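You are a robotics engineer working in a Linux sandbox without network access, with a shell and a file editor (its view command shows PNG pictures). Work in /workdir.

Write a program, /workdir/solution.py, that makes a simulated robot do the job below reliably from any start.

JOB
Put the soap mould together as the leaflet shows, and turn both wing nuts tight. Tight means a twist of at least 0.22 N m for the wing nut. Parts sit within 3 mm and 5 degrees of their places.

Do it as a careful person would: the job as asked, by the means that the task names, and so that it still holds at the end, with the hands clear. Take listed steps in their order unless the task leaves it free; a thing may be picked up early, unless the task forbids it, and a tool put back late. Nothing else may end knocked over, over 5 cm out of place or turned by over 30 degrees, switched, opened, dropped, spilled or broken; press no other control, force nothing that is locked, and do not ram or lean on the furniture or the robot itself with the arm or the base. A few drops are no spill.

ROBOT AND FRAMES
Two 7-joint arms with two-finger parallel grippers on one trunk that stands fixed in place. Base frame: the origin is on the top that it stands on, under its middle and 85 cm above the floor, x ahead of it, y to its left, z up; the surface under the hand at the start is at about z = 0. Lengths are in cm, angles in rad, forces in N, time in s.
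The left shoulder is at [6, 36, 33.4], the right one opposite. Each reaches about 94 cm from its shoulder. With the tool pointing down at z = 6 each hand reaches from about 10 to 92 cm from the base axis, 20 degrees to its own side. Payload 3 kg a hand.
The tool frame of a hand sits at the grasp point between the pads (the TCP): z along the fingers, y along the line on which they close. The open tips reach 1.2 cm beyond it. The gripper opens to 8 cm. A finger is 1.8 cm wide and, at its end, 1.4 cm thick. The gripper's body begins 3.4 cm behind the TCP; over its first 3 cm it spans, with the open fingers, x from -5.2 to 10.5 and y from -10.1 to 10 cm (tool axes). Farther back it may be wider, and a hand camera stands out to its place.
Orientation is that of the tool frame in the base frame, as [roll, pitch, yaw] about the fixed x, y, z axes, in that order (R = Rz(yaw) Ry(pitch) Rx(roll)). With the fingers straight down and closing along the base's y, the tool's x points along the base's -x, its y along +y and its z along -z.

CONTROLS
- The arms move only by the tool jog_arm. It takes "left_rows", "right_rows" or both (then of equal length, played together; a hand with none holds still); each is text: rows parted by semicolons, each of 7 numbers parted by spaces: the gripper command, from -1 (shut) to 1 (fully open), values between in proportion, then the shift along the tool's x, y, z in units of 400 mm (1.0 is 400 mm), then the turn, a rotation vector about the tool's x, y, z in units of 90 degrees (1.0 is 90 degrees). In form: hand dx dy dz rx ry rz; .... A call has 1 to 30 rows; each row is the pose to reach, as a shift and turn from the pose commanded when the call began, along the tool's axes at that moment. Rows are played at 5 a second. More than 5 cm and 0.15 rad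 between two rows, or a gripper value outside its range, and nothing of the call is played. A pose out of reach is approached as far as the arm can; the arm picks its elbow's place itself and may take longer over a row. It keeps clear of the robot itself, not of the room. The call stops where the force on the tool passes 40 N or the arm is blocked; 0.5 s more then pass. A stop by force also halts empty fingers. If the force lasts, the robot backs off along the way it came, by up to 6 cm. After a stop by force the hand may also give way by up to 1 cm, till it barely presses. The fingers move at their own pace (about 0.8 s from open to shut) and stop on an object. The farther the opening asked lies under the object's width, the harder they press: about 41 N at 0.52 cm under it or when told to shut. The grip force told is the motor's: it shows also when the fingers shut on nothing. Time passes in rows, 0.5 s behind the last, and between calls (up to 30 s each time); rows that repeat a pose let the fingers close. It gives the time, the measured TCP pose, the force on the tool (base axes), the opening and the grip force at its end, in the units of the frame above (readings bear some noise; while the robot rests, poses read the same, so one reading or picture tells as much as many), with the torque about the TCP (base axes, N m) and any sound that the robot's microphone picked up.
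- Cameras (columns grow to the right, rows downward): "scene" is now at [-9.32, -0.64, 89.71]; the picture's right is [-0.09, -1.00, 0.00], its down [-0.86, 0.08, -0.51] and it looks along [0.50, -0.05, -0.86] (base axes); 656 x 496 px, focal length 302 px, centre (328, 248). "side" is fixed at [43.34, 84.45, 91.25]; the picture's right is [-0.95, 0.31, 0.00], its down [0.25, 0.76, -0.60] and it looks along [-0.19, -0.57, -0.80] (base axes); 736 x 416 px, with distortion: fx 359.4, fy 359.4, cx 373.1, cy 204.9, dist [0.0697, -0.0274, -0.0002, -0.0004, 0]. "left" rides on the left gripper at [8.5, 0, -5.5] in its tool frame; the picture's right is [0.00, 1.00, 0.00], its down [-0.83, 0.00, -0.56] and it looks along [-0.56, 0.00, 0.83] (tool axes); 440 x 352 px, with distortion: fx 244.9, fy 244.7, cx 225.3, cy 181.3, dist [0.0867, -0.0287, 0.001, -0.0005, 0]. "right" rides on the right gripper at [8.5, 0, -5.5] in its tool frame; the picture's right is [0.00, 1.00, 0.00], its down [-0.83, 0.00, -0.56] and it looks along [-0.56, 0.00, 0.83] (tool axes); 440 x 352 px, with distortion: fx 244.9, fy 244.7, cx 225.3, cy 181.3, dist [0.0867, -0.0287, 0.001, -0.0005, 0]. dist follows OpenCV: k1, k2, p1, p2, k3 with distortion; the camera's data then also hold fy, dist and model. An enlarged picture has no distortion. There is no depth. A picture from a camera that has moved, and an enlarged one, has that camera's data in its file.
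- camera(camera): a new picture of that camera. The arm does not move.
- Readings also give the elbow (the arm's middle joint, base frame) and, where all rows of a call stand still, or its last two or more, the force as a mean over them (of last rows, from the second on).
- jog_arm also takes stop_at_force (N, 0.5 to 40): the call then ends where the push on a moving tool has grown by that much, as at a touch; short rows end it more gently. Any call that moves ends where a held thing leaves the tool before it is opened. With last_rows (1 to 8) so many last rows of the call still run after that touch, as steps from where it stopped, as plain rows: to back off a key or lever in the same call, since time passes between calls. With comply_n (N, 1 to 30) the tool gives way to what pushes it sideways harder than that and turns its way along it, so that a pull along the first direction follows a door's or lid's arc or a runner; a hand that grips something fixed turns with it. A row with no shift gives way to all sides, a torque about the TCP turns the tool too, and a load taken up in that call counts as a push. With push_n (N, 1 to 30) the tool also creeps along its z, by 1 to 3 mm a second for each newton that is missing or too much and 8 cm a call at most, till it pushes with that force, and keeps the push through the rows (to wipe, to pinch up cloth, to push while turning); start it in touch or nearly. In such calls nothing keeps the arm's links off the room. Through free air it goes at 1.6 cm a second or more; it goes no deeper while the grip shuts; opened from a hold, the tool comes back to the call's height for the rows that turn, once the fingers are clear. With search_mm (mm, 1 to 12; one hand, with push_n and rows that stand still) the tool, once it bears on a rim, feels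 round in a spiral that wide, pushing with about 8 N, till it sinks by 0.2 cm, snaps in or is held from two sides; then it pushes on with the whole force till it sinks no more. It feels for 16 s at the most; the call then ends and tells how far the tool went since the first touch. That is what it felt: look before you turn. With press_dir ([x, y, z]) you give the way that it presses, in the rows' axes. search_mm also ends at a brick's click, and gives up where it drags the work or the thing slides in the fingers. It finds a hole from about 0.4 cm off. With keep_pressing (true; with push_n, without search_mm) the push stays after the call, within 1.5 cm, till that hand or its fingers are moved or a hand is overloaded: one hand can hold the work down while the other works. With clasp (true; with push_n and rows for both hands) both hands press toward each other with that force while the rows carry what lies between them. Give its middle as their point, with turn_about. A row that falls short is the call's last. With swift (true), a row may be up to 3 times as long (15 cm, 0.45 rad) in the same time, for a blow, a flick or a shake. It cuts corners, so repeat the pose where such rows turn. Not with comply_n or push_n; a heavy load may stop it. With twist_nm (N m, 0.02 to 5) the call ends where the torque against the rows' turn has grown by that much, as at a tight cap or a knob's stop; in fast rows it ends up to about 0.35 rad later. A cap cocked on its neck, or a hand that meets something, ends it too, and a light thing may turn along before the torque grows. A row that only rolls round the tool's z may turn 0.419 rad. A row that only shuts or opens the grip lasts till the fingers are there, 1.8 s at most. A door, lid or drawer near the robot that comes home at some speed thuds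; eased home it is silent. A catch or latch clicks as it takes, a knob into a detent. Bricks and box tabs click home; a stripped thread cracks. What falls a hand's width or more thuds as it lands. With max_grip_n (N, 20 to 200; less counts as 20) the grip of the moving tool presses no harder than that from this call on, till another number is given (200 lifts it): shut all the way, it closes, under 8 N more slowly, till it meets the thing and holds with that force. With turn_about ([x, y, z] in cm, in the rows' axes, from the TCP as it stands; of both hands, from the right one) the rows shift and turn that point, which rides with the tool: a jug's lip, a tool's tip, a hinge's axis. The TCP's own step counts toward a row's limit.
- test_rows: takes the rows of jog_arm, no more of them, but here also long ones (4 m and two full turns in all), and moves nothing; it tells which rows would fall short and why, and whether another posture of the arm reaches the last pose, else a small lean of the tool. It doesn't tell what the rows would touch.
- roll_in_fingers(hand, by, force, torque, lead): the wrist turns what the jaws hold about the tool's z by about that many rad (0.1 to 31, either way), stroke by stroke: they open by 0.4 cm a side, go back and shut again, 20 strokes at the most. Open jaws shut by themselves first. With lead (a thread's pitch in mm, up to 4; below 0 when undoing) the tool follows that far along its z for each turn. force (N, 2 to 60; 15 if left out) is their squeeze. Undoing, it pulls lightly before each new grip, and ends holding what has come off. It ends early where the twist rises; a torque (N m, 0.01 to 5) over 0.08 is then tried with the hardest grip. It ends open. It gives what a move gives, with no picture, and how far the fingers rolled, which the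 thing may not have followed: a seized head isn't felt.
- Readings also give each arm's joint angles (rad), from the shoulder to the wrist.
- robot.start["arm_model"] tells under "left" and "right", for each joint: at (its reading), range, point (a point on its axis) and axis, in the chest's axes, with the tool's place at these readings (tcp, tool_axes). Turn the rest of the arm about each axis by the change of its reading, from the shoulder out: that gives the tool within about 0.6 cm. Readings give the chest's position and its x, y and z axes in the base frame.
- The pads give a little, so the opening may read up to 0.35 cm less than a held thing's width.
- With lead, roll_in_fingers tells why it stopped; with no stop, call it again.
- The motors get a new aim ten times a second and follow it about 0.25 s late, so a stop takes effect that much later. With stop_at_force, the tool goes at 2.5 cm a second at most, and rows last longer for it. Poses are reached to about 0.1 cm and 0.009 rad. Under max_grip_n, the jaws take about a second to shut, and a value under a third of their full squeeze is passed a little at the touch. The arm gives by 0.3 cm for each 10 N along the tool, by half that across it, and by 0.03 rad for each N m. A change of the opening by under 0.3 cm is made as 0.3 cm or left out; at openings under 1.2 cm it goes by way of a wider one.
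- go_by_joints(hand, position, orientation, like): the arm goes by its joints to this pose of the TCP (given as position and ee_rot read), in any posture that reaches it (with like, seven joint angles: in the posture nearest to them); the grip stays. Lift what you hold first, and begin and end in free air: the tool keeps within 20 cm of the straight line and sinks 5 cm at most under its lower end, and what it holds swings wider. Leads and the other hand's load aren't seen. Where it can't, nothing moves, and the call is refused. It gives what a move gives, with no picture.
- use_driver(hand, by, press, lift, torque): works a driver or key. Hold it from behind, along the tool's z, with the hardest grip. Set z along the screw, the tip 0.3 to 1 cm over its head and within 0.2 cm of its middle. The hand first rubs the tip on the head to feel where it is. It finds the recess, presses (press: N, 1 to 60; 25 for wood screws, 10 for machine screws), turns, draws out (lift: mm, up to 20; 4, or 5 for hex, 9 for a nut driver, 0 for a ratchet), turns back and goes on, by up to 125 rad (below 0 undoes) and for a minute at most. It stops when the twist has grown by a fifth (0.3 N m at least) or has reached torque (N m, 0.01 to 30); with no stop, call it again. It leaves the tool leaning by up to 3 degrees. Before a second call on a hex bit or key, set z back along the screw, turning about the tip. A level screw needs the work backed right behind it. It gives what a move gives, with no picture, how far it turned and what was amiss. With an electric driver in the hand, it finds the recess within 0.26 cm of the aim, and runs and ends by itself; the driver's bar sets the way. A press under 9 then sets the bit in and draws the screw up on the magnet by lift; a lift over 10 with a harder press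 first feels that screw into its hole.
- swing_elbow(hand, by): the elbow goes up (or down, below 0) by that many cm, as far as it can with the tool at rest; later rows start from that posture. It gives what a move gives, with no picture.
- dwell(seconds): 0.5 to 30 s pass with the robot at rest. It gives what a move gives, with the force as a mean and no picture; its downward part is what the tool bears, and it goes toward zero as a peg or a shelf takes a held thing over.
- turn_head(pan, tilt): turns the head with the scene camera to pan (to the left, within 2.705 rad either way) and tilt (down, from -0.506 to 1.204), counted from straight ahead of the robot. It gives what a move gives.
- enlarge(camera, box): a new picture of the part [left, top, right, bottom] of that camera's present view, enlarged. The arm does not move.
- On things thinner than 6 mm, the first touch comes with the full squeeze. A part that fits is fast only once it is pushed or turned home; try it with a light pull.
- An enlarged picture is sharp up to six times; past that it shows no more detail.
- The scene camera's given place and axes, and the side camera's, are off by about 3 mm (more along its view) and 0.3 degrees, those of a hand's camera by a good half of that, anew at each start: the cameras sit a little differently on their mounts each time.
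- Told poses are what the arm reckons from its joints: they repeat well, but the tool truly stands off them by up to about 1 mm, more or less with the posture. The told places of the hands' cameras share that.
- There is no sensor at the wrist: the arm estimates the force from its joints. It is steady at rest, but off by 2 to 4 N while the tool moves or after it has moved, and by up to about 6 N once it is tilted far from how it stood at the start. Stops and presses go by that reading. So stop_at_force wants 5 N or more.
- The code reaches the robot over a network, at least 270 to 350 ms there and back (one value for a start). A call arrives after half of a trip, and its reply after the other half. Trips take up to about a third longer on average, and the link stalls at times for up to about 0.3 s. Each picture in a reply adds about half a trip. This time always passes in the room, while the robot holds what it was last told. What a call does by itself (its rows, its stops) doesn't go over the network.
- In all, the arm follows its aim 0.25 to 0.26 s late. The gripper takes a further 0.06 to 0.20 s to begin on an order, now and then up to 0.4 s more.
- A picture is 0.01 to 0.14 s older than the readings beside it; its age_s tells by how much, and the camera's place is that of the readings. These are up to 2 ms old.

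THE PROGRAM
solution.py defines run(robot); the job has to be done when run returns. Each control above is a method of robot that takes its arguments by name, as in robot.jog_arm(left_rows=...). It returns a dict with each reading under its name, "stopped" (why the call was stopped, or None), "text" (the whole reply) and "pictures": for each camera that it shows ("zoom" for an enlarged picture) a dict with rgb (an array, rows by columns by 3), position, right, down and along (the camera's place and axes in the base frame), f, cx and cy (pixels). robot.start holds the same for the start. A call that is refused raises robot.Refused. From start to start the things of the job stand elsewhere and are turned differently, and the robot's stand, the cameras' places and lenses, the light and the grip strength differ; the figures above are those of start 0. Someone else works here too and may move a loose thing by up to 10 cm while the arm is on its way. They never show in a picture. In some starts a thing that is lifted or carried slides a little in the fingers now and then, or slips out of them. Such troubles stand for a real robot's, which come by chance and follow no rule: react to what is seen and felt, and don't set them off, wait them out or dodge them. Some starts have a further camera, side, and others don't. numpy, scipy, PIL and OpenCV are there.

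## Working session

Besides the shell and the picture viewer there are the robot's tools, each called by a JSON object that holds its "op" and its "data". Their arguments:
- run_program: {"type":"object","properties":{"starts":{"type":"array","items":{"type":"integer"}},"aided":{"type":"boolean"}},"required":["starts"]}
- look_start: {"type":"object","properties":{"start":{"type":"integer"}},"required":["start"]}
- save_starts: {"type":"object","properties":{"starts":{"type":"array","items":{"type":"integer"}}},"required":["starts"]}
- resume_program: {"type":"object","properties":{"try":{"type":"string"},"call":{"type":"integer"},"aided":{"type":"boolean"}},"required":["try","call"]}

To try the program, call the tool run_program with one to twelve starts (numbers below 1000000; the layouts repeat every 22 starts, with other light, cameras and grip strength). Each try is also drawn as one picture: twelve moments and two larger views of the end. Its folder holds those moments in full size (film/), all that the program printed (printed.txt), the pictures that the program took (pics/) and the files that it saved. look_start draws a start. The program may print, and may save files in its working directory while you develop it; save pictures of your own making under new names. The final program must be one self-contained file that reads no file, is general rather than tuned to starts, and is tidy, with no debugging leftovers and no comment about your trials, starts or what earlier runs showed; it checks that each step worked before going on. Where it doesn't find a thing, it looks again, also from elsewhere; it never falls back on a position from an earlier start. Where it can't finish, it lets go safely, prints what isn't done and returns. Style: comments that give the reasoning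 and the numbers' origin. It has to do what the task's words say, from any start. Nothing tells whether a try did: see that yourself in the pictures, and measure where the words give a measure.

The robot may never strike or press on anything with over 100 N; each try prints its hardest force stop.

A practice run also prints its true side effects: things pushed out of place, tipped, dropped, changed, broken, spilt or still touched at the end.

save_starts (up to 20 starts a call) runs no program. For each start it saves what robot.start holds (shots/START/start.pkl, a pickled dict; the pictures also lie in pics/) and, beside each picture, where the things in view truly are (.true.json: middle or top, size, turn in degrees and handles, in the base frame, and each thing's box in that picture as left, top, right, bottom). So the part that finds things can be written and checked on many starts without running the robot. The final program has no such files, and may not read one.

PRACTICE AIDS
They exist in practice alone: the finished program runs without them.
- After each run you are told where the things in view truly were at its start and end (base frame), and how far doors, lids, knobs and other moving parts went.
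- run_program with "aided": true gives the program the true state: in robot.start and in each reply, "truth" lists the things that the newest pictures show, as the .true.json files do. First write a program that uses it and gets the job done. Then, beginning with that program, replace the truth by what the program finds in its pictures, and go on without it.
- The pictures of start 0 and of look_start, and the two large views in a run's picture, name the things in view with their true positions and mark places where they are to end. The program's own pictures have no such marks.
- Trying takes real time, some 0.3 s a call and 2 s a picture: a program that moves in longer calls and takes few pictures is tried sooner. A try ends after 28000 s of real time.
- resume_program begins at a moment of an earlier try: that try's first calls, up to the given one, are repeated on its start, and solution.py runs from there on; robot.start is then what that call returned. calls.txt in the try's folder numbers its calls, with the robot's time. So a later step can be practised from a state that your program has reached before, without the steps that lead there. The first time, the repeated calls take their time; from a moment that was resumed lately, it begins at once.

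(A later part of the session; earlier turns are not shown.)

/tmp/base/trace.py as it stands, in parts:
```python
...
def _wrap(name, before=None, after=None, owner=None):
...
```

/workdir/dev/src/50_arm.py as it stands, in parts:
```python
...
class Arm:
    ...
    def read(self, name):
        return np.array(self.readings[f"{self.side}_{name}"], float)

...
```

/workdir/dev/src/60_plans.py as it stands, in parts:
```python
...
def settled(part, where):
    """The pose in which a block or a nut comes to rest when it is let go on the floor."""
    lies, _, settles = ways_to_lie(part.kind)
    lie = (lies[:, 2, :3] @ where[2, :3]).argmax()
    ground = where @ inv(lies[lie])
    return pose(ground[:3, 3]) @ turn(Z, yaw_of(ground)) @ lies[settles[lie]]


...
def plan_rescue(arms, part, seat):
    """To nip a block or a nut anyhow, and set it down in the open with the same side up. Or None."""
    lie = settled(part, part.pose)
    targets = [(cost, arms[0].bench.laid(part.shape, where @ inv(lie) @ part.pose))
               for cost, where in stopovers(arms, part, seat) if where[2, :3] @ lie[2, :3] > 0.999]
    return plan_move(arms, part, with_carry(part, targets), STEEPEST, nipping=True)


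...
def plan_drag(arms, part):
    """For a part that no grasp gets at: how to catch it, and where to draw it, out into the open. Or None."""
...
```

```bash
cd /workdir; cat dev/src/80_job*; cat dev/mc.py dev/mc2.py; cat dev/hooks.py
```

```text
# ----------------------------------------------------------------------------
# The job
# ----------------------------------------------------------------------------

QUARTER = turn(Z, 90 * DEG)
# The leaflet's steps: each part's kind and its seat in the frame of the mould. A nut goes as
# far as the start of its thread; a block's lip points at the middle.
LEAFLET = ([("side", shift(x, 0, GROOVE_FLOOR) @ QUARTER) for x in (SIDE_X, -SIDE_X)]
           + [("long divider", shift(0, 0, GROOVE_FLOOR) @ QUARTER)]
           + [("end", shift(0, y, BASE_TOP)) for y in (END_Y, -END_Y)]
           + [("cross divider", shift(0, y, BASE_TOP)) for y in (0, CELL_Y, -CELL_Y)]
           + [("clamp block", shift(0, way * STUD_Y, BASE_TOP) @ turn(Z, -way * 90 * DEG)) for way in (1, -1)]
           + [("wing nut", shift(0, y, THREAD_TOP)) for y in (STUD_Y, -STUD_Y)])
KIT = collections.Counter(kind for kind, _ in LEAFLET)
# Places for the camera that between them look behind everything on the bench.
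OUTLOOKS = [(31, -3, 50), (28, -20, 42), (30, 16, 42), (42, -6, 42)]


class Job:
    def __init__(self, robot):
        readings, self.bench = dict(robot.start), Bench()
        self.left, self.right = (Arm(robot, side, readings, self.bench) for side in ("left", "right"))
        self.left.other, self.right.other = self.right, self.left

    @property
    def arms(self):
        """Both arms, the one that is over the bench first."""
        return sorted((self.left, self.right), key=lambda arm: abs(arm.pose[1, 3]))

    def loose(self, kind):
        return [part for part in self.bench.parts if part.kind == kind and part.seat is None]

    def missing(self, kind):
        return KIT[kind] - sum(part.kind == kind for part in self.bench.parts)

    # Finding things

    def survey(self):
        """Finds the base, measures both cameras on it and finds the parts."""
        bench = self.bench
        for arm in self.arms:
            arm.line(shift(-8, 0, max(4, 38 - arm.aim[2, 3])) @ arm.aim)
        for eye in OUTLOOKS:
            overlook(self.left, eye)
            picture = mosaic(self.left)
            frame, support = find_base(picture)
            if support > 0.45:
                break
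        else:
            raise Setback("the base is nowhere to be seen")
        bench.frame = frame
        bench.parts = [Part(kind, frame @ slot) for kind, slot in SLOTS]
        calibrate(self.left, [picture])
        picture.wood = self.left.wood
        for part, (_, slot) in zip(bench.parts, SLOTS):
            part.pose = bench.frame @ slot
        play = (0.3, 0.05, 0.02, 0.02, 0.005, 0.005)  # a board can slide along its slot and lean a little
        bench.parts = [part for part in bench.parts
                       if verify(part.kind, part.pose, [picture], bench.hiders((part,)), play, 0.3)[1] > 0.45]
        self.search(picture)
        calibrate(self.right)

    def search(self, picture):
        """Looks closely at whatever in a wide picture may be a missing part."""
        bench = self.bench
        guesses = {kind: [Part(kind, where) for where, score in sightings(kind, picture, bench) if score > 0.35]
                   for kind in KIT if self.missing(kind)}
        likely = {kind: parts[:self.missing(kind)] for kind, parts in guesses.items()}
        bench.parts += sum(likely.values(), [])  # to keep the hand off them meanwhile
        for kind, parts in guesses.items():
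            for part in parts[:len(likely[kind]) + 2]:
                if part in bench.parts or self.missing(kind):
                    self.confirm(part)

    def confirm(self, part):
        """Keeps a part among the known ones only if close pictures show it near its pose."""
        bench = self.bench
        edgewise = carry(part.pose, [(x, 0, z) for x in (-12, 0, 12) for z in (-20, 25)]) if part.is_board else ()
        calibrated = [arm for arm in self.arms if arm.wood is not None]
        pictures = close_ups(calibrated, part.middle, part.shape.size / 2, edgewise)
        if part in bench.parts:
            bench.parts.remove(part)
        if pictures:
            where, support = recognise(part.kind, pictures, part.middle, bench)
            if support > 0.48:
                part.pose, part.seat, part.tight = at_rest(bench, part, where), None, False
                bench.parts.append(part)

    def find(self, kind, seat):
        """Looks until no part of a kind is missing: in the seat, which it may have slipped into, then all over."""
        if self.missing(kind):
            self.confirm(Part(kind, self.bench.frame @ seat))
        for eye in OUTLOOKS:
            if self.missing(kind):
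                overlook(self.left, eye)
                self.search(mosaic(self.left))
        if not self.loose(kind):
            raise Stuck(f"no {kind} is to be seen")

    # Putting together

    def move(self, plan):
        """Takes a part to another place on the floor, and looks how it has come to rest."""
        take(plan)
        set_down(plan.arm, plan.target)
        self.confirm(plan.part)

    def fit_next(self, kind, seat):
        """One move toward a step of the leaflet: the plainest that is open."""
        self.left.errand = self.right.errand = None
        for part in self.loose(kind):
            if kind == "wing nut" and np.abs(part.pose[2, [0, 2]]).max() < np.sin(NUT_ROLL / 2):
                self.confirm(part)  # it lay with level wings when it was seen, and may have rolled since
        self.find(kind, seat)
        parts, arms = self.loose(kind), self.arms
        for part, (_, target) in itertools.product(parts, seat_poses(self.bench, kind, seat)):
            if in_place(part, target):
                part.seat = inv(self.bench.frame) @ target
                return
        plan = cheapest(plan_fit(arms, part, seat) for part in parts)
        if not parts[0].is_board and (plan is None or plan.cost > AWKWARD):
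            detour = cheapest(plan_detour(arms, part, seat) for part in parts)
            if detour and detour is cheapest([plan, detour]):
                return self.move(detour)
        if plan:
            take(plan)
            return put_in(plan.arm, plan.target)
        for part in parts:
            if kind != "wing nut" and (plans := plan_handover(arms, part, seat)):
                hand_over(*plans)
                return put_in(plans[1].arm, plans[1].target)
        if plan := cheapest(plan_rescue(arms, part, seat) for part in parts if not part.is_board):
            return self.move(plan)
        # Only what lies on the floor can be dragged, not what has come to lie on the mould.
        if plan := cheapest(plan_drag(arms, part) for part in parts if part.middle[2] < 4.5):
            drag(plan)
            return self.confirm(plan.part)
        for part in parts:
            self.confirm(part)
        raise Stuck(f"no hand gets at the {kind}")

    def free_hands(self):
        """Gets both hands empty and into free air. Returns the parts that they held."""
        held = [arm.held for arm in self.arms if arm.held]
        for arm in self.arms:
            if arm.held:
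                with contextlib.suppress(Lost):
                    check_grip(arm)
                    put_back(arm)
            if arm.opening == 0:
                arm.grip(opening_for(arm.width))
            if arm.pose[2, 3] < 15:
                arm.line(arm.above(arm.aim, 4))
        return held

    def recover(self, setback):
        """Notes where a move went wrong, so that the next plan is another, and looks for what has gone astray."""
        print(f"Setback: {setback}")
        lost = [setback.part] if isinstance(setback, Lost) else []
        for arm in self.arms:
            if arm.errand is not None:
                arm.mishaps.append((arm.errand, 1 if lost else 4))
                arm.errand = None
        for part in lost + self.free_hands():
            self.confirm(part)

    def fitted(self, kind, seat):
        """The part of that kind that is in a seat, if one is."""
        return next((part for part in self.bench.seated() if part.kind == kind and gap(part.seat, seat)[0] < 1), None)

    def is_done(self, kind, seat):
        part = self.fitted(kind, seat)
        return part is not None and (kind != "wing nut" or part.tight)

    def steps_left(self):
        return [kind for kind, seat in LEAFLET if not self.is_done(kind, seat)]

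    def assemble(self):
        for kind, seat in LEAFLET:
            # A lying nut takes up to six moves, and more if it falls. Three looks that bring up no way on are enough.
            patience = 24
            while not self.is_done(kind, seat):
                part = self.fitted(kind, seat)
                if patience <= 0:
                    raise Setback(f"the {kind} is not {'tight' if part else 'in'}")
                patience -= 1
                try:
                    if part:
                        tighten(self.arms, part)
                    else:
                        self.fit_next(kind, seat)
                except Setback as setback:
                    patience -= 7 if isinstance(setback, Stuck) else 0
                    self.recover(setback)

    def inspect(self):
        """A last look at the whole mould, and a closer one where a part does not show clearly in its seat."""
        bench = self.bench

        def look(point, radius):
            pictures = close_ups(self.arms, point, radius) or []
            for picture in pictures:
                picture.camera = bench.frame @ inv(see_mould(bench, picture)) @ picture.camera
            return pictures

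        def shows(part, pictures):
            fits = [verify(part.kind, part.pose, [picture], bench.hiders((part,)), (0.1,) * 3 + (0.02,) * 3, 0.25)
                    for picture in pictures]
            return any(support > 0.4 and gap(where, part.pose)[0] < 0.3 for where, support in fits)

        whole = look(carry(bench.frame, MOULD_TOP * Z), 13)
        for part in bench.seated():
            if not (shows(part, whole) or shows(part, look(part.middle, 7))):
                part.seat = None
                raise Setback(f"a {part.kind} does not show in its seat")


def run(robot):
    job = Job(robot)
    try:
        job.survey()
        job.assemble()
        job.inspect()
        print("The mould is together and both wing nuts are tight.")
    except Exception as reason:  # whatever the trouble is, the hands still have to let go and get clear
        print(f"Not done: {reason}. Steps left: {', '.join(job.steps_left()) or 'none known'}.")
        job.free_hands()
    for arm in job.arms:
        with contextlib.suppress(Setback):
            arm.park()
"""mc.py kind first last : random loose poses, planning chain only"""
from pl import *
import lib
def random_pose(rg,b,part,kind):
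    sh=part.shape
    for _ in range(999):
        if os.environ.get('NEAR'): xy=(rg.uniform(-24,-5),rg.uniform(-30,22))
        else: xy=(rg.uniform(-26,12),rg.uniform(-34,28))
        if kind=='wing nut': R=np.eye(4) if rg.random()<.2 else turn(X,90*DEG)@turn(Z,rg.choice([-1,1])*NUT_ROLL)
        elif kind=='clamp block': R=[np.eye(4),turn(X,90*DEG),turn(X,-90*DEG),turn(Y,-90*DEG),turn(X,180*DEG)][rg.choice(5,p=[.3,.25,.25,.15,.05])]
        else: R=turn(X,rg.choice([-90,90])*DEG)
        w=b.laid(sh,b.frame@shift(*xy)@turn(Z,rg.uniform(0,6.3))@R@pose(-sh.middle)); c=carry(w,sh.corners)
        if b.floor(carry(w,sh.middle))<b.floor(c).max(): continue
        ob=b.boxes((part,)); ob=ob[ob[:,2,3]+np.abs(ob[:,2,:3]).sum(1)>c[:,2].min()+.3]
        if clearance(w@sh.boxes,ob)>0: return w
def step(job,kind,seat):
    parts=job.loose(kind)[:1]; arms=job.arms
    p=cheapest(plan_fit(arms,q,seat) for q in parts)
    if not parts[0].is_board and (p is None or p.cost>9):
        d=cheapest(plan_detour(arms,q,seat) for q in parts)
        if d and d is cheapest([p,d]): return 'via',d
    if p: return 'fit',p
    if kind!='wing nut':
        h=plan_handover(arms,parts[0],seat)
        if h: return 'hand',h[1]
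    p=plan_drag(arms,parts[0])
    return ('drag',p) if p else ('NONE',None)
def case(kind,seed):
    rg=np.random.default_rng(seed); n=int(rg.integers(22)); job,b=scene(n)
    ks=[i for i,(k,_) in enumerate(LEAFLET) if k==kind]; k=int(rg.choice(ks)); advance(job,k); seat=LEAFLET[k][1]
    part=job.loose(kind)[0]; part.pose=random_pose(rg,b,part,kind); return rg,n,job,b,part,seat
if __name__=='__main__':
  kind={'nut':'wing nut','block':'clamp block','cross':'cross divider','long':'long divider'}.get(sys.argv[1],sys.argv[1])
  for seed in (range(int(sys.argv[2]),int(sys.argv[3])) if sys.argv[2]!='=' else map(int,sys.argv[3:])):
    rg,n,job,b,part,seat=case(kind,seed); t0=time.time(); line=[]
    head=f"{seed} L{n} base{b.frame[:2,3].round()} rel{(part.middle-b.frame[:3,3])[:2].round(1)} up{part.pose[2,:3].round(1)} yaw{yaw_of(part.pose)/DEG:.0f}"
    for _ in range(10):
        how,p=step(job,kind,seat); line.append(how+(f"({p.cost:.0f})" if p else ''))
        if how in('fit','hand','NONE'): break
        part.visited.append(part.pose)
        if how=='via': w=settled(part,p.target)
        else:
            w=pose((p.target-part.pose)[:3,3]*rg.uniform(.75,1))@part.pose; m=carry(w,part.shape.middle); line[-1]+=str((m-b.frame[:3,3])[:2].round())
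            w=pose(m)@turn(Z,rg.normal()*.12)@pose(-m)@w
            if kind=='wing nut' and abs(w[2,2])<.7: w=tool_pose(m,Z,w[:3,2]*(1,1,0))@turn(Z,rg.choice([-1,1])*NUT_ROLL)@pose(-part.shape.middle)
            w=b.laid(part.shape,w)
        part.pose=w
    print('OK  ' if how in('fit','hand') else 'FAIL',head,' '.join(line),f'{time.time()-t0:.0f}s',flush=True); rough_reach.cache_clear()
"""mc2.py first last : can a nut at a random pose be picked up (after drags)?"""
from mc import *
for seed in (range(int(sys.argv[1]),int(sys.argv[2])) if sys.argv[1]!='=' else map(int,sys.argv[2:])):
    kind='wing nut'; rg,n,job,b,part,seat=case(kind,seed); t0=time.time(); line=[]
    for q in job.loose(kind)[1:]: b.parts.remove(q)
    head=f"{seed} L{n} base {b.frame[0,3]:.0f} {b.frame[1,3]:.0f} rel {(part.middle-b.frame[:3,3])[0]:.1f} {(part.middle-b.frame[:3,3])[1]:.1f} {'UP' if part.pose[2,2]>.9 else 'LY'} yaw {yaw_of(part.pose)/DEG:.0f}"
    for _ in range(6):
        how,p=step(job,kind,seat); line.append(how+(f"({p.cost:.0f})" if p else ''))
        if how!='drag': break
        part.visited.append(part.pose)
        w=pose((p.target-part.pose)[:3,3]*rg.uniform(.75,1))@part.pose; m=carry(w,part.shape.middle)
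        w=pose(m)@turn(Z,rg.normal()*.12)@pose(-m)@w
        if abs(w[2,2])<.7: w=tool_pose(m,Z,w[:3,2]*(1,1,0))@turn(Z,rg.choice([-1,1])*NUT_ROLL)@pose(-part.shape.middle)
        part.pose=b.laid(part.shape,w)
    print('OK  ' if how in('fit','via') else 'FAIL',head,' '.join(line),f'{time.time()-t0:.0f}s',flush=True); rough_reach.cache_clear()
_Q = [0]
def _quiet(name):
    f = globals()[name]
    def g(*a, **k):
        _Q[0] += 1
        try: return f(*a, **k)
        finally: _Q[0] -= 1
    globals()[name] = g
_quiet('recognise'); _quiet('verify'); _quiet('sightings')
for _n in ('recognise', 'sightings', 'verify', 'fit_pose'): _record(_n)
_wrap('recognise', lambda kind, pics, point, b: f"{kind} {point}", lambda r, *a: f"{r[1]:.2f} {_p(r[0])}")
_wrap('sightings', lambda kind, *a, **k: kind, lambda r, *a, **k: [(w[:3, 3].round(1).tolist(), round(float(s), 2)) for w, s in r[:5]])
_wrap('take', _plan)
for _n in ('put_in', 'set_down'): _wrap(_n, lambda arm, t: _p(t))
_wrap('hand_over', lambda a, b: _plan(a) + ' => ' + _plan(b))
_wrap('check_seat', lambda *a: '', lambda r, arm, part, t: 'ok')
_wrap('tighten', lambda arms, nut: _mark(_JOB[0], nut))
_wrap('spin', None, lambda r, arm, angle, *a, **k: f"{angle/DEG:.0f}: roll {arm.roll/DEG:.0f} {str(r)[:70]}" if k or r else '#')
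_wrap('calibrate', lambda arm, *a: arm.side, lambda r, arm, *a: f"{arm.bench.frame[:3,3]} {yaw_of(arm.bench.frame)/DEG:.2f} {step_of(arm.mount)*[1,1,1,57,57,57]}")
_wrap('put_back', lambda arm: '')
_wrap('lower', None, lambda r, *a, **k: f"{r:.2f}")
_wrap('look_at_hold', None, lambda r, arm, *a, **k: f"{step_of(arm.grasp.tool @ arm.hold)*[1,1,1,57,57,57]}")
_wrap('fit_pose', None, lambda r, shape, guess, *a, **k: f"{([n for n in SHAPES if SHAPES[n] is shape]+['MOULD'])[0]} {r[1]:.2f} {_p(r[0])} moved {step_of(inv(guess)@r[0])*[1,1,1,57,57,57]}" if not _Q[0] else '#')
_wrap('fit_next', _mark, None, Job)
_wrap('recover', lambda j, s: f"SETBACK {s}", None, Job)
_log0 = log
def log(*a):
    if not any((isinstance(x, str) and x == '#') for x in a): _log0(*a)
_wrap('route', None, lambda r, *a, **k: '#' if r else 'NONE', Arm)
_insp = Job.inspect
def _inspect(job):
    global verify
    v = verify; out = []
    def w(kind, g, *a, **k):
        r = v(kind, g, *a, **k); out.append(f"{kind[:5]} {r[1]:.2f}/{gap(r[0], g)[0]:.2f}"); return r
    verify = w
    try: _insp(job)
    finally: verify = v; log('INSPECT', ' '.join(out))
Job.inspect = _inspect
_wrap('drag', _plan)
for _n in ('plan_detour', 'plan_drag'): _wrap(_n, None, lambda r, *a: 'NONE' if r is None else f'c{r.cost:.1f}')
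_print = print
def print(*a):
    if not str(a[0]).startswith('Setback'): _print(*a)
```

```bash
cd /workdir; cat /tmp/base/o1 /tmp/base/o2 | cut -c1-150; cat dev/bg dev/k1.py dev/k3.py dev/x2.py dev/mk.py
```

```text
FAIL 0 L18 base 37 3 rel 5.0 -33.8 LY yaw 12 NONE 22s
OK   1 L10 base 37 -2 rel -8.8 -25.7 LY yaw 73 via(13) 23s
OK   2 L18 base 37 3 rel -14.7 16.5 UP yaw -143 fit(2) 0s
OK   3 L17 base 37 -2 rel -7.8 -24.1 LY yaw 41 via(15) 25s
OK   4 L15 base 32 3 rel -6.6 26.5 UP yaw -141 via(9) 18s
OK   5 L14 base 37 -2 rel -10.5 -31.2 UP yaw 1 fit(2) 0s
OK   6 L9 base 37 -2 rel -13.0 -11.1 LY yaw -132 via(15) 27s
FAIL 7 L20 base 32 8 rel 8.1 14.1 LY yaw -45 NONE 14s
FAIL 8 L15 base 32 3 rel -15.2 -33.0 UP yaw 142 NONE 14s
OK   9 L9 base 37 -2 rel -15.1 3.4 LY yaw -30 via(12) 28s
OK   10 L17 base 37 -2 rel -20.8 8.7 LY yaw -15 via(16) 29s
OK   11 L2 base 37 8 rel 9.3 -29.6 UP yaw -18 drag(2) fit(2) 23s
OK   12 L13 base 37 -7 rel -16.2 -22.4 LY yaw -27 via(21) 21s
FAIL 13 L19 base 37 -2 rel 6.5 16.3 LY yaw -18 NONE 23s
OK   14 L3 base 37 3 rel -12.3 9.6 LY yaw -162 via(12) 35s
OK   15 L20 base 32 8 rel -20.4 10.6 LY yaw -8 drag(-1) via(13) 39s
OK   16 L11 base 37 3 rel -9.6 -28.2 LY yaw 8 via(15) 30s
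OK   17 L16 base 32 3 rel -19.9 0.6 LY yaw 139 drag(0) via(15) 24s
OK   18 L19 base 37 -2 rel -14.1 11.6 LY yaw -39 via(12) 21s
OK   19 L12 base 32 -2 rel 9.2 -17.0 UP yaw 112 drag(4) fit(2) 13s
OK   20 L19 base 37 -2 rel -8.5 -26.5 LY yaw 26 via(17) 23s
OK   21 L6 base 37 8 rel -26.0 -17.9 LY yaw -85 via(28) 29s
FAIL 22 L16 base 32 3 rel 6.4 17.9 UP yaw -160 NONE 13s
OK   23 L0 base 32 3 rel -1.6 -26.0 UP yaw -124 fit(6) 0s
OK   24 L8 base 37 3 rel 7.2 -28.6 LY yaw -64 via(17) 27s
OK   25 L11 base 37 3 rel -26.0 -20.6 LY yaw 70 via(17) 26s
FAIL 26 L18 base 37 3 rel -1.9 -23.5 LY yaw 63 drag(9) drag(-0) drag(10) drag(13) drag(10) drag(18) 64s
OK   27 L0 base 32 3 rel -14.1 -26.5 LY yaw -75 via(18) 17s
OK   28 L14 base 37 -2 rel -13.5 20.3 LY yaw -77 via(13) 32s
OK   29 L20 base 32 8 rel -11.0 -10.4 UP yaw 86 fit(2) 1s
OK   30 L2 base 37 8 rel -9.7 -28.3 LY yaw -47 via(15) 25s
OK   80 L19 base 37 -2 rel -14.6 -0.5 LY yaw -123 via(13) 22s
OK   81 L1 base 37 -2 rel -8.3 -28.0 LY yaw 16 drag(-12) via(12) 35s
OK   82 L15 base 32 3 rel 6.5 -20.5 LY yaw -21 via(17) 16s
OK   83 L16 base 32 3 rel -24.3 5.0 LY yaw 89 via(23) 19s
OK   84 L14 base 37 -2 rel -1.3 -16.5 LY yaw -57 drag(9) drag(9) via(17) 36s
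OK   85 L15 base 32 3 rel -20.6 -2.1 UP yaw -7 drag(4) drag(-10) drag(-10) fit(4) 88s
OK   86 L21 base 32 -2 rel -19.3 4.2 LY yaw -74 via(27) 15s
OK   87 L13 base 37 -7 rel 3.8 -23.3 LY yaw 68 via(17) 19s
OK   88 L11 base 37 3 rel -19.4 -14.5 LY yaw 22 via(16) 32s
OK   89 L18 base 37 3 rel -7.2 24.7 LY yaw 91 via(12) 39s
OK   90 L14 base 37 -2 rel -21.0 17.9 LY yaw -111 via(18) 49s
FAIL 91 L16 base 32 3 rel 8.6 16.8 LY yaw -33 NONE 14s
OK   92 L9 base 37 -2 rel -23.1 -12.3 LY yaw -50 via(17) 25s
FAIL 93 L21 base 32 -2 rel 6.4 24.0 LY yaw -23 NONE 12s
OK   94 L0 base 32 3 rel -16.0 1.0 LY yaw -9 drag(2) via(21) 28s
OK   95 L9 base 37 -2 rel 8.7 -20.0 LY yaw 172 via(15) 23s
OK   96 L18 base 37 3 rel 5.0 -22.5 UP yaw 167 via(6) 22s
FAIL 97 L3 base 37 3 rel 10.0 -33.5 LY yaw -126 NONE 24s
OK   98 L7 base 37 -2 rel 6.4 -29.5 LY yaw 126 via(12) 21s
OK   99 L21 base 32 -2 rel -15.1 0.4 LY yaw -140 drag(-0) via(18) 30s
OK   100 L16 base 32 3 rel -13.8 19.5 LY yaw 147 via(19) 21s
OK   101 L6 base 37 8 rel -12.3 14.7 LY yaw -27 drag(-5) via(16) 39s
OK   102 L9 base 37 -2 rel -3.7 17.1 LY yaw 167 via(18) 27s
OK   103 L12 base 32 -2 rel -15.0 7.0 LY yaw 158 via(21) 16s
#!/bin/bash
# bg NAME script.py "args1" "args2": runs on a frozen copy of the source, results in /tmp/NAME/o1,o2
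d=/tmp/$1; rm -rf $d; mkdir -p $d; cp /workdir/dev/*.py $d/; cat /workdir/dev/${SRC:-src}/*.py > $d/lib.py; sed -i "s#sys.path.insert(0, *'/workdir/dev')##" $d/*.py
cd $d; export PYTHONPATH=$d:$PYTHONPATH OMP_NUM_THREADS=1 OPENBLAS_NUM_THREADS=1
python $2 $3 > o1 2>&1 &
[ -n "$4" ] && python $2 $4 > o2 2>&1
wait; echo done > done
from mc import *
def mk(n,xy,yaw,lying=0,absolute=True):
    job,b=scene(n); advance(job,11); nut=job.loose('wing nut')[0]
    R=turn(X,90*DEG)@turn(Z,lying*NUT_ROLL) if lying else np.eye(4)
    nut.pose=b.laid(nut.shape,(shift(*xy) if absolute else b.frame@shift(*xy))@turn(Z,yaw*DEG)@R@pose(-nut.shape.middle)); return job,b,nut,LEAFLET[11][1]
CASES={'165':(11,(32.8,-29.7),123,0),'165b':(11,(35.2,-26.0),50,1),'165c':(11,(35.2,-26.0),230,-1),'167':(13,(41.4,13.9),107,0),'170':(16,(7.5,-3.9),117,1),'170b':(16,(7.5,-3.9),117,-1),'170c':(16,(7.5,-3.9),-63,1),'170d':(16,(7.5,-3.9),-63,-1)}
if __name__=='__main__':
  for k in sys.argv[1:]:
    job,b,nut,seat=mk(*CASES[k]); t0=time.time()
    ways=ways_to_hold(b,nut,nut.pose); r=[(g.width,tl(nut.pose@g.tool),round(yaw_of(nut.pose@g.tool)/DEG),[round(float(a.approach(nut.pose@g.tool)[1]),1) for a in (job.left,job.right)]) for c,g in ways[:60]]
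    print(k,'rel',(nut.middle-b.frame[:3,3]).round(1),'axis',nut.pose[:3,2].round(1),'ways',len(ways),'reach',sum(min(x[3])<99 for x in r),r[:6])
    print('   catch',len(ways_to_catch(job.arms,nut)),f'{time.time()-t0:.0f}s',flush=True)
from k1 import *
for k in sys.argv[1:]:
    job,b,nut,seat=mk(*CASES[k]); t0=time.time(); n=nips(nut,nut.pose); t1=time.time()
    ways=ways_to_hold(b,nut,nut.pose,True); t2=time.time()
    r=[(round(float(c),1),float(g.width),tl(nut.pose@g.tool),round(yaw_of(nut.pose@g.tool)/DEG),[round(float(a.approach(nut.pose@g.tool)[1]),1) for a in (job.left,job.right)]) for c,g in ways[:40]]
    print(k,'nips',len(n),'free',len(ways),'reach',sum(min(x[4])<99 for x in r),r[:5],f'{t1-t0:.1f} {t2-t1:.1f}s',flush=True)
def _try(job,f):
    job.left.errand = job.right.errand = None
    try: f()
    except Setback as s: job.recover(s)
def _assemble(job):
    global ways_to_hold
    b=job.bench
    fakes=[Part(kind,b.frame@seat) for kind,seat in LEAFLET[:10]]
    boxes=b.boxes
    b.boxes=lambda without=(): np.concatenate([boxes(without)]+[p.boxes for p in fakes])
    for k,nut in enumerate(job.loose('wing nut')):
        seat=LEAFLET[10+k][1]
        def d():
            plan=plan_drag(job.arms,nut)
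            if plan: drag(plan); job.confirm(nut)
        def via(plan):
            if plan: take(plan); set_down(plan.arm,plan.target); job.confirm(nut)
            else: log('take NONE')
        for _ in range(2):
            if nut in b.parts: _try(job,d)
        if nut not in b.parts: continue
        if k==0 and abs(nut.pose[2,2])<.5:
            lies=[l for l in ways_to_lie('wing nut')[0] if abs(l[2,2]+.545)<.02]
            _try(job,lambda: via(plan_move(job.arms,nut,[(0,pose(s)@turn(Z,y*30*DEG)@l) for s in free_spots(b,nut) for y in range(12) for l in lies],STEEPEST)))
            if nut in b.parts: _try(job,d)
        for _ in range(4):
            if nut in b.parts and nut.pose[2,2]<.9: _try(job,lambda: via(plan_detour(job.arms,nut,seat)))
        if nut in b.parts and nut.pose[2,2]>.9:
            w=ways_to_hold; old=nut.pose
            ways_to_hold=lambda bench,part,where: [x for x in w(bench,part,where) if x[1].width==1.6 or where is not old]
            plan=plan_detour(job.arms,nut,seat); ways_to_hold=w
            _try(job,lambda: via(plan))
            if nut in b.parts: _try(job,d)
Job.assemble=_assemble
Job.inspect=lambda job: None
"""mk.py [run_folder call]... [extra.py]: builds solution.py with the trace (and states to resume from)"""
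import sys,glob,pickle,base64
src=''.join(open(f).read() for f in sorted(glob.glob('/workdir/dev/src/*.py')))
open('/workdir/dev/lib.py','w').write(src)
tr=open('/workdir/dev/trace.py').read().replace('#HOOKS',open('/workdir/dev/hooks.py').read())
a=sys.argv[1:]; out=[]
if len(a)%2: tr=tr.replace('_run = run',open(a.pop()).read()+'\n_run = run')
for run,n in zip(a[::2],map(int,a[1::2])):
    d=pickle.load(open(f'/workdir/runs/{run}/tape.pkl','rb')); k=d['resume'][0] if d['resume'] else 0; t=0
    for name,_,r in d['tape'][1:]:
        if k>=n: break
        if isinstance(r,dict): k+=1; t=r.get('t',t)
    out.append((n,base64.b64encode(d['states'][n]),t))
if out: tr=tr.replace('RESUMES = []',f'RESUMES = {out!r}')
open('/workdir/solution.py','w').write(src+tr)
```

```bash
cd /workdir; cat dev/trace.py; cat dev/pl.py; cat dev/c3.py; ls dev runs | head -150
```

```text
# ---------------- dev only ----------------
import pickle as _pk, time as _tm, traceback as _tb, base64 as _b64
np.set_printoptions(suppress=True, precision=2, linewidth=200)
_LOG = []; _TAPE = []; _STATES = {}; _N = [0]; _D = [0]; _TRUTH = [None]; _T = [0]; _JOB = [None]
RESUMES = []
def log(*a):
    _LOG.append(f"{_N[0]:4d} {_T[0]:6.1f} " + "  " * _D[0] + " ".join(str(x) for x in a))
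class _Rec:
    def __init__(s, r): s._r = r; s.start = r.start; s.Refused = r.Refused
    def __getattr__(s, name):
        def call(**k):
            try: rep = getattr(s._r, name)(**k)
            except s.Refused as e:
                log('REFUSED', name, e); _TAPE.append((name, k, str(e))); raise
            _N[0] += 1; _T[0] = rep.get('t', _T[0])
            if rep.get('truth'): _TRUTH[0] = rep['truth']
            c = dict(rep)
            if c.get('pictures'): c['pictures'] = {n: dict(p, rgb=cv2.imencode('.png', np.ascontiguousarray(p['rgb']))[1]) for n, p in c['pictures'].items()}
            _TAPE.append((name, k, c))
            if name not in ('enlarge', 'camera', 'test_rows'):
                side = k.get('hand') or ('left' if 'left_rows' in k else 'right')
                o = {a: (np.round(b, 2).tolist() if not isinstance(b, str) else b) for a, b in k.items() if a not in ('left_rows', 'right_rows', 'hand', 'position', 'orientation', 'like')}
                extra = [l for l in rep['text'].split('\n') if any(w in l.lower() for w in ('sound', 'microphone', 'felt', 'sank', 'search'))]
                log('.', name[:3], side[0], np.array(rep[side + '_position']), 'F', np.array(rep[side + '_wrist_force']), 'M', np.array(rep[side + '_torque']), 'w', rep[side + '_gripper_width'], o or '', (rep['stopped'] or '')[:90].replace('the force on the tool changed by as much as was asked','TOUCH'), extra or '')
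            return rep
        return call
def _p(T):
    J = _JOB[0]
    if J is not None and J.bench.frame is not None: T = inv(J.bench.frame) @ T
    return f"{T[:3,3]} r{Rotation.from_matrix(T[:3,:3]).as_euler('xyz',degrees=True).round(1)}"
def _wrap(name, before=None, after=None, owner=None):
    f = getattr(owner, name) if owner else globals()[name]
    def g(*a, **k):
        if before: log(name, before(*a, **k))
        _D[0] += bool(before); t0 = _tm.process_time()
        try: r = f(*a, **k)
        finally: _D[0] -= bool(before)
        if after: log(name, '->', after(r, *a, **k), f'{_tm.process_time()-t0:.1f}s')
        return r
    setattr(owner, name, g) if owner else globals().__setitem__(name, g)
def _tl(T): return round(np.arctan2(T[2, 0], -T[2, 2]) / DEG)
def _plan(p, *a, **k):
    if p is None: return 'NONE'
    return f"{p.arm.side} {p.part.kind} c{p.cost:.1f} at{p.grasp.tool[:3,3]} w{p.grasp.width:.2f} tilt {_tl(p.part.pose@p.grasp.tool)}->{_tl(p.target@p.grasp.tool)} from {_p(p.part.pose)} to {_p(p.target)}"
def _state(job):
    return _pk.dumps(dict(frame=job.bench.frame, parts=[{k: v for k, v in p.__dict__.items() if k != 'shape'} for p in job.bench.parts],
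        arms={a.side: dict(mount=a.mount, wood=a.wood, aim=a.aim, opening=a.opening) for a in job.arms}))
def _restore(job, s):
    s = _pk.loads(s); job.bench.frame = s['frame']; job.bench.parts = []
    for d in s['parts']:
        p = Part(d['kind'], d['pose']); p.__dict__.update(d); job.bench.parts.append(p)
    for a in job.arms: a.__dict__.update(s['arms'][a.side])
def _mark(job, *a):
    if not any(arm.held for arm in job.arms): _STATES[_N[0]] = _state(job)
    return 'STATE ' + ' '.join(x if isinstance(x, str) else getattr(x, 'kind', None) or str(x[:3, 3]) for x in a)
_FITS = []; _PICS = {}; _KEEP = []; _SEATS = {}
def _conv(x):
    if isinstance(x, Picture):
        if not hasattr(x, 'no'): x.no = len(_PICS); _PICS[x.no] = cv2.imencode('.jpg', x.rgb.round().astype(np.uint8), [cv2.IMWRITE_JPEG_QUALITY, 98, cv2.IMWRITE_JPEG_SAMPLING_FACTOR, cv2.IMWRITE_JPEG_SAMPLING_FACTOR_444])[1]
        return dict(PIC=x.no, v={k: (v if k != 'fingers' else [f for _, f in v]) for k, v in x.__dict__.items() if k != 'rgb'})
    if isinstance(x, Shape):
        return dict(SHAPE=([n for n in SHAPES if SHAPES[n] is x] + [n for n, v in globals().items() if v is x] + [_SEATS.get(id(x))])[0])
    if isinstance(x, Bench): return dict(BENCH=(x.frame, x.stand, [{k: v for k, v in p.__dict__.items() if k != 'shape'} for p in x.parts]))
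    if isinstance(x, (list, tuple)): return [_conv(y) for y in x]
    return x
def _record(name):
    f = globals()[name]
    def g(*a, **k):
        c = _conv(a) if not _Q[0] else None
        r = f(*a, **k)
        if c is not None: _FITS.append((_N[0], name, c, {n: _conv(v) for n, v in k.items()}, _conv(r), _TRUTH[0]))
        return r
    globals()[name] = g
_assembly = assembly
def assembly(seats):
    s = _assembly(seats); _SEATS[id(s)] = seats; return s
#HOOKS
_run = run
def run(robot):
    _TAPE.append(('start', {}, robot.start))
    init = Job.__init__; RESUME = min(RESUMES, key=lambda r: abs(r[2] - robot.start.get('t', 0))) if RESUMES and robot.start.get('t', 1) > 0.5 else None
    if RESUME:
        robot.start['pictures'] = {c: robot.camera(camera=c)['pictures'][c] for c in ('left', 'right')}
        RESUME = (RESUME[0] + 2,) + RESUME[1:]
    def _init(job, r):
        init(job, r); _JOB[0] = job
        if RESUME:
            _N[0] = RESUME[0]; _restore(job, _b64.b64decode(RESUME[1])); job.survey = lambda: None
    Job.__init__ = _init
    try: _run(_Rec(robot))
    except Exception: log(_tb.format_exc()); print(_tb.format_exc()[-600:])
    finally:
        open('log.txt', 'w').write('\n'.join(_LOG) + '\n')
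        _pk.dump(dict(tape=_TAPE, states=_STATES, fits=_FITS, pics=_PICS, resume=RESUME), open('tape.pkl', 'wb'))
        print('calls', _N[0], 't', _T[0], 'cpu', round(_tm.process_time()), 'MB', __import__('resource').getrusage(0).ru_maxrss // 1024)
from ds import *
import mock0,os
def setup(n):
    f=f'/workdir/dev/cache_{n}.pkl'
    if not os.path.exists(f):
        d=cal(n); job=Job(mock0.Mock(n)); b=job.bench; b.frame=d['frame']; b.parts=bench_of(d).parts
        groups={}
        for t,s,p in d['pics']:
            if t[0]=='part': groups.setdefault((t[1],tuple(t[2])),[]).append(p)
        for (kind,m),ps in groups.items():
            w,q=recognise(kind,ps,np.array(m),b); w[2,3]+=(b.floor(carry(w,SHAPES[kind].corners))-carry(w,SHAPES[kind].corners)[:,2]).max(); b.parts.append(Part(kind,w))
        for k,t in d['parts']:
            if k=='clamp block' and not any(np.linalg.norm(p.middle-t['centre'])<1.5 for p in b.parts): b.parts.append(Part(k,guess_of(k,t)))
        pickle.dump((b.frame,[(p.kind,p.pose) for p in b.parts]),open(f,'wb'))
    job=Job(mock0.Mock(n)); job.bench.frame,ps=pickle.load(open(f,'rb')); job.bench.parts=[Part(*p) for p in ps]
    for p in job.bench.parts:
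        if p.kind=='wing nut' and abs(p.pose[2,2])<.2 and abs(p.pose[2,0])<.05:
            p.pose=p.pose@turn(Z,NUT_ROLL*int(os.environ.get('R',1))); c=carry(p.pose,p.shape.corners); p.pose[2,3]+=(job.bench.floor(c)-c[:,2]).max()
    return job,job.bench
tl=lambda T: round(np.arctan2(T[2,0],-T[2,2])/DEG)
def why(b,part,T,w):
    ob=b.boxes((part,)); out=[]
    c=np.min([[clearance(ob[:,None],h[None]) for h in lifted(T,z)@hand_boxes(opening_for(w))] for z in(0,1.5,3,5)],0)
    for nm,cc,o in(('f',c[:6],0),('b',c[6:],6)):
        i,j=np.unravel_index(cc.argmin(),cc.shape); out.append(f"{nm}{i+o}:{cc.min():.2f}@{(ob[j][:3,3]-b.frame[:3,3]).round().astype(int).tolist()}")
    return ' '.join(out)
def show(p):
    if p is None: return 'NONE'
    t=p.part.pose@p.grasp.tool; u=p.target@p.grasp.tool
    return f"{p.arm.side[0]} c{p.cost:.1f} s{p.grasp.tool[0,3]:.1f} w{p.grasp.width} tilt {tl(t)}->{tl(u)} up{p.target[2,2]:.2f} at {p.target[:2,3].round()}"
def advance(job,upto):
    """seat the first `upto` steps without planning"""
    b=job.bench
    for kind,seat in LEAFLET[:upto]:
        p=max(job.loose(kind),key=lambda p:p.middle[1]); p.pose,p.seat=b.frame@seat,seat
def diag(job,part,targets,n=30):
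    b=job.bench; ways=ways_to_hold(b,part,part.pose); print(' ways',len(ways)); out=[]
    for c,g in sorted(ways,key=lambda w:w[0])[:n]:
        T=part.pose@g.tool
        rs=[(len(a.chain.postures(T)),round(float(a.posture(lifted(T,6),None,T)[1]),1)) for a in (job.left,job.right)]
        s=f"  c{c:.1f} at{g.tool[:3,3]} w{g.width} tilt{tl(T)} yaw{yaw_of(T)/DEG:.0f} LR{rs}"
        for e,t in targets[:4]:
            U=t@g.tool; cr=crowding(b.boxes((part,)),[U],[g.width])[0]
            s+=' | '+(why(b,part,U,g.width) if cr==np.inf else f"{U[:2,3].round()} "+str([(len(a.chain.postures(U)),round(float(a.posture(lifted(U,8),None,U)[1]),1)) for a in (job.left,job.right)]))
        print(s)
import json
def scene(n,sign=1,R=1):
    """bench from the truth of shots/n; lying nuts' axis sign is a guess"""
    T={}
    for f in sorted(glob.glob(f'/workdir/shots/{n}/pics/*.true.json')):
        for t in json.load(open(f))['things']: T[(t['name'],tuple(t['centre']))]=t
    cd=max([t['centre'] for t in T.values() if t['name']=='cross divider'],key=lambda c:c[1])
    job=Job(mock0.Mock(n)); b=job.bench; b.frame=shift(cd[0]+1.45,cd[1]+23.07)
    b.parts=[Part(k,b.frame@s) for k,s in SLOTS]
    for t in T.values():
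        k=t['name']
        if k in('wing nut','clamp block'):
            tilt=t.get('tilt',0); w=pose(t['centre'])@turn(Z,t['yaw']*DEG)@turn(X,sign*tilt*DEG)
            if k=='wing nut' and abs(tilt-90)<4: w=w@turn(Z,R*NUT_ROLL)
            w=w@pose(-SHAPES[k].middle); c=carry(w,SHAPES[k].corners); w[2,3]+=(b.floor(c)-c[:,2]).max()
            b.parts.append(Part(k,w))
    return job,b
"""old and new routes on the recorded queries"""
from tp import *
import glob,types
np.set_printoptions(suppress=True,precision=2,linewidth=200)
def setup(start,q):
    job=Job(types.SimpleNamespace(start=start)); b=job.bench; job.left.readings.update(q['readings'])
    b.frame=q['frame']; b.parts=[Part(*p) for p in q['parts']]
    for a in job.arms:
        if q['held'][a.side]: a.held,a.hold=b.parts[q['held'][a.side][0]],q['held'][a.side][1]
    return job,getattr(job,q['side'])
def audit(a,stops):
    """least gap (hand, forearm) further than 5 cm from both ends, and anywhere to the parts/base"""
    qs=[a.joints]+[s[1] for s in stops]; path=np.concatenate([np.linspace(x,y,80) for x,y in zip(qs,qs[1:])]); t=a.chain.forward(path)[0]
    g=clearance(t[:,None]@a.boxes(),a.obstacles()); f=a.forearm_gaps(path).min(1)
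    away=np.minimum(*(np.linalg.norm(t[:,:3,3]-e[:3,3],axis=1) for e in (t[0],t[-1])))
    real=[p.boxes for p in a.bench.parts if p not in (a.held,a.other.held)]
    r=clearance(t[:,None]@a.boxes(),np.concatenate(real+[a.bench.frame@BASE.boxes])).min() if a.bench.frame is not None else 4
    return g[away>5].min(initial=4),f[away>5].min(initial=4),r
if __name__=='__main__':
  fs=sorted(glob.glob('/workdir/dev/q_*.pkl'))[int(sys.argv[1])::2]; A=[]; ab=[]
  for f in fs:
    start,Q=pickle.load(open(f,'rb')); name=f[-16:-4]
    for k,q in enumerate(Q):
        job,a=setup(start,q)
        if q['what']=='above':
            r=a.above(q['tool'],q['least']); ab.append(round(r[2,3]-q['old'][2,3])); continue
        if q['by']!='travel' or not q['old']: continue
        t0=time.time(); r=a.route(q['target'],q['joints'],q['refused']); dt=time.time()-t0
        o=audit(a,q['old']); n=audit(a,r) if r else (np.nan,)*3
        A.append((*o,*n,len(q['old']),len(r or []),dt))
        if not r or min(o)<.7 or min(n)<.7 or dt>5: print(name,k,q['call'],q['by2'],'old',np.array(o),len(q['old']),'new',np.array(n),len(r or []),f'{dt:.1f}s',flush=True)
  A=np.array(A); print(len(A),'none',(A[:,7]==0).sum(),'<1: ',(A[:,:6]<1).sum(0),'min',np.nanmin(A[:,:6],0),'legs',A[:,6:8].mean(0),'t',A[:,8].mean(),A[:,8].max(),'above',collections.Counter(ab))
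dev:
bg
build.sh
c1.py
c2.py
c3.py
c4.py
cache_0.pkl
cache_1.pkl
cache_12.pkl
cache_13.pkl
cache_15.pkl
cache_16.pkl
cache_18.pkl
cache_2.pkl
cache_3.pkl
cache_5.pkl
cache_6.pkl
cache_7.pkl
cache_9.pkl
ds.py
e1.py
ed.py
h1.py
hooks.py
k1.py
k2.py
k3.py
lg
lib.py
loose.pkl
m.py
m1.py
m2.py
m3.py
m4.py
m5.py
m6.py
m7.py
mc.py
mc2.py
mk.py
mock0.py
p1.py
p2.py
par
pl.py
py
q1.py
q2.py
q3.py
q4.py
q_040_start105.pkl
q_040_start108.pkl
q_040_start133.pkl
q_040_start45.pkl
q_040_start89.pkl
q_042_start136.pkl
q_042_start137.pkl
q_042_start138.pkl
q_042_start141.pkl
q_043_start142.pkl
q_043_start143.pkl
q_043_start144.pkl
q_043_start145.pkl
q_043_start146.pkl
q_043_start147.pkl
q_043_start148.pkl
q_043_start149.pkl
r1.py
r2.py
r3.py
r4.py
show.py
solution_045.py
src
src_bak_037
src_bak_043
src_bak_046
t1.py
t2.py
tile.py
tp.py
trace.py
u.py
x0.py
x1.py
x2.py

runs:
003_start0
004_start0
005_start0
006_start18
007_start18
008_start0
009_start18
010_start18
011_start18
012_start18
013_start18
014_start18
015_start18
016_start18
017_start0
017_start7
018_start0
018_start7
019_start1
019_start12
019_start13
019_start15
019_start16
019_start18
019_start2
019_start3
019_start5
019_start6
019_start7
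019_start9
020_start0
020_start3
021_start0
021_start3
022_start0
023_start0
024_start0
025_start0
025_start1
025_start2
026_start0
026_start1
026_start2
027_start0
027_start10
027_start18
027_start8
028_start10
029_start10
030_start0
030_start12
030_start13
030_start14
030_start20
030_start3
031_start0
031_start1
031_start12
031_start16
031_start17
```

```bash
cd /workdir; pkill -f mc2.py; sleep 1; cp /tmp/base/o1 /tmp/base_o1; cp /tmp/base/o2 /tmp/base_o2
cat > /tmp/edit.py <<'E'
import re
p='/workdir/dev/mc.py'; s=open(p).read()
s=s.replace("    p=plan_drag(arms,parts[0])\n","    if not parts[0].is_board and (p:=plan_rescue(arms,parts[0],seat)): return 'nip',p\n    p=plan_drag(arms,parts[0])\n")
s=s.replace("if how=='via': w=settled(part,p.target)","if how in('via','nip'): w=settled(part,p.target)")
open(p,'w').write(s)
p='/workdir/dev/mc2.py'; s=open(p).read()
s=s.replace("how in('fit','via')","how in('fit','via','nip')")
open(p,'w').write(s)
p='/workdir/dev/hooks.py'; s=open(p).read()
s=s.replace("('plan_detour', 'plan_drag')","('plan_detour', 'plan_drag', 'plan_rescue')")
s=s.replace("_wrap('route', None, lambda r, *a, **k: '#' if r else 'NONE', Arm)","_wrap('route', None, lambda r, *a, **k: '#' if r else f'NONE {k}', Arm)")
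open(p,'w').write(s)
E
python /tmp/edit.py
A=$(cat /tmp/base_o1 | grep -E "FAIL|drag" | awk '{print $2}' | tr '\n' ' '); B=$(cat /tmp/base_o2 | grep -E "FAIL|drag" | awk '{print $2}' | tr '\n' ' '); echo $A; echo $B
timeout 570 dev/bg new mc2.py "= $A" "= $B"; cat /tmp/new/o1 /tmp/new/o2
```

```text
0 7 8 11 13 15 17 19 22 26
81 84 85 91 93 94 97 99 101 104
OK   0 L18 base 37 3 rel -9.9 -32.2 UP yaw -118 nip(4) 28s
FAIL 7 L20 base 32 8 rel 8.1 14.1 LY yaw -45 NONE 19s
FAIL 8 L15 base 32 3 rel -15.2 -33.0 UP yaw 142 NONE 21s
OK   11 L2 base 37 8 rel 9.3 -29.6 UP yaw -18 nip(6) 26s
FAIL 13 L19 base 37 -2 rel 6.5 16.3 LY yaw -18 NONE 26s
OK   15 L20 base 32 8 rel -20.4 10.6 LY yaw -8 nip(15) 19s
OK   17 L16 base 32 3 rel -19.9 0.6 LY yaw 139 nip(19) 18s
OK   19 L12 base 32 -2 rel 9.2 -17.0 UP yaw 112 nip(6) 18s
FAIL 22 L16 base 32 3 rel 6.4 17.9 UP yaw -160 NONE 19s
OK   26 L18 base 37 3 rel -1.9 -23.5 LY yaw 63 nip(15) 26s
OK   81 L1 base 37 -2 rel -8.3 -28.0 LY yaw 16 nip(13) 26s
OK   84 L14 base 37 -2 rel -1.3 -16.5 LY yaw -57 drag(9) drag(9) via(17) 47s
OK   85 L15 base 32 3 rel -20.6 -2.1 UP yaw -7 nip(8) 19s
FAIL 91 L16 base 32 3 rel 8.6 16.8 LY yaw -33 NONE 18s
FAIL 93 L21 base 32 -2 rel 6.4 24.0 LY yaw -23 NONE 18s
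OK   94 L0 base 32 3 rel -16.0 1.0 LY yaw -9 via(18) 16s
FAIL 97 L3 base 37 3 rel 10.0 -33.5 LY yaw -126 NONE 27s
OK   99 L21 base 32 -2 rel -15.1 0.4 LY yaw -140 via(17) 14s
OK   101 L6 base 37 8 rel -12.3 14.7 LY yaw -27 nip(14) 25s
FAIL 104 L15 base 32 3 rel -23.5 -0.6 LY yaw -62 NONE 20s
```

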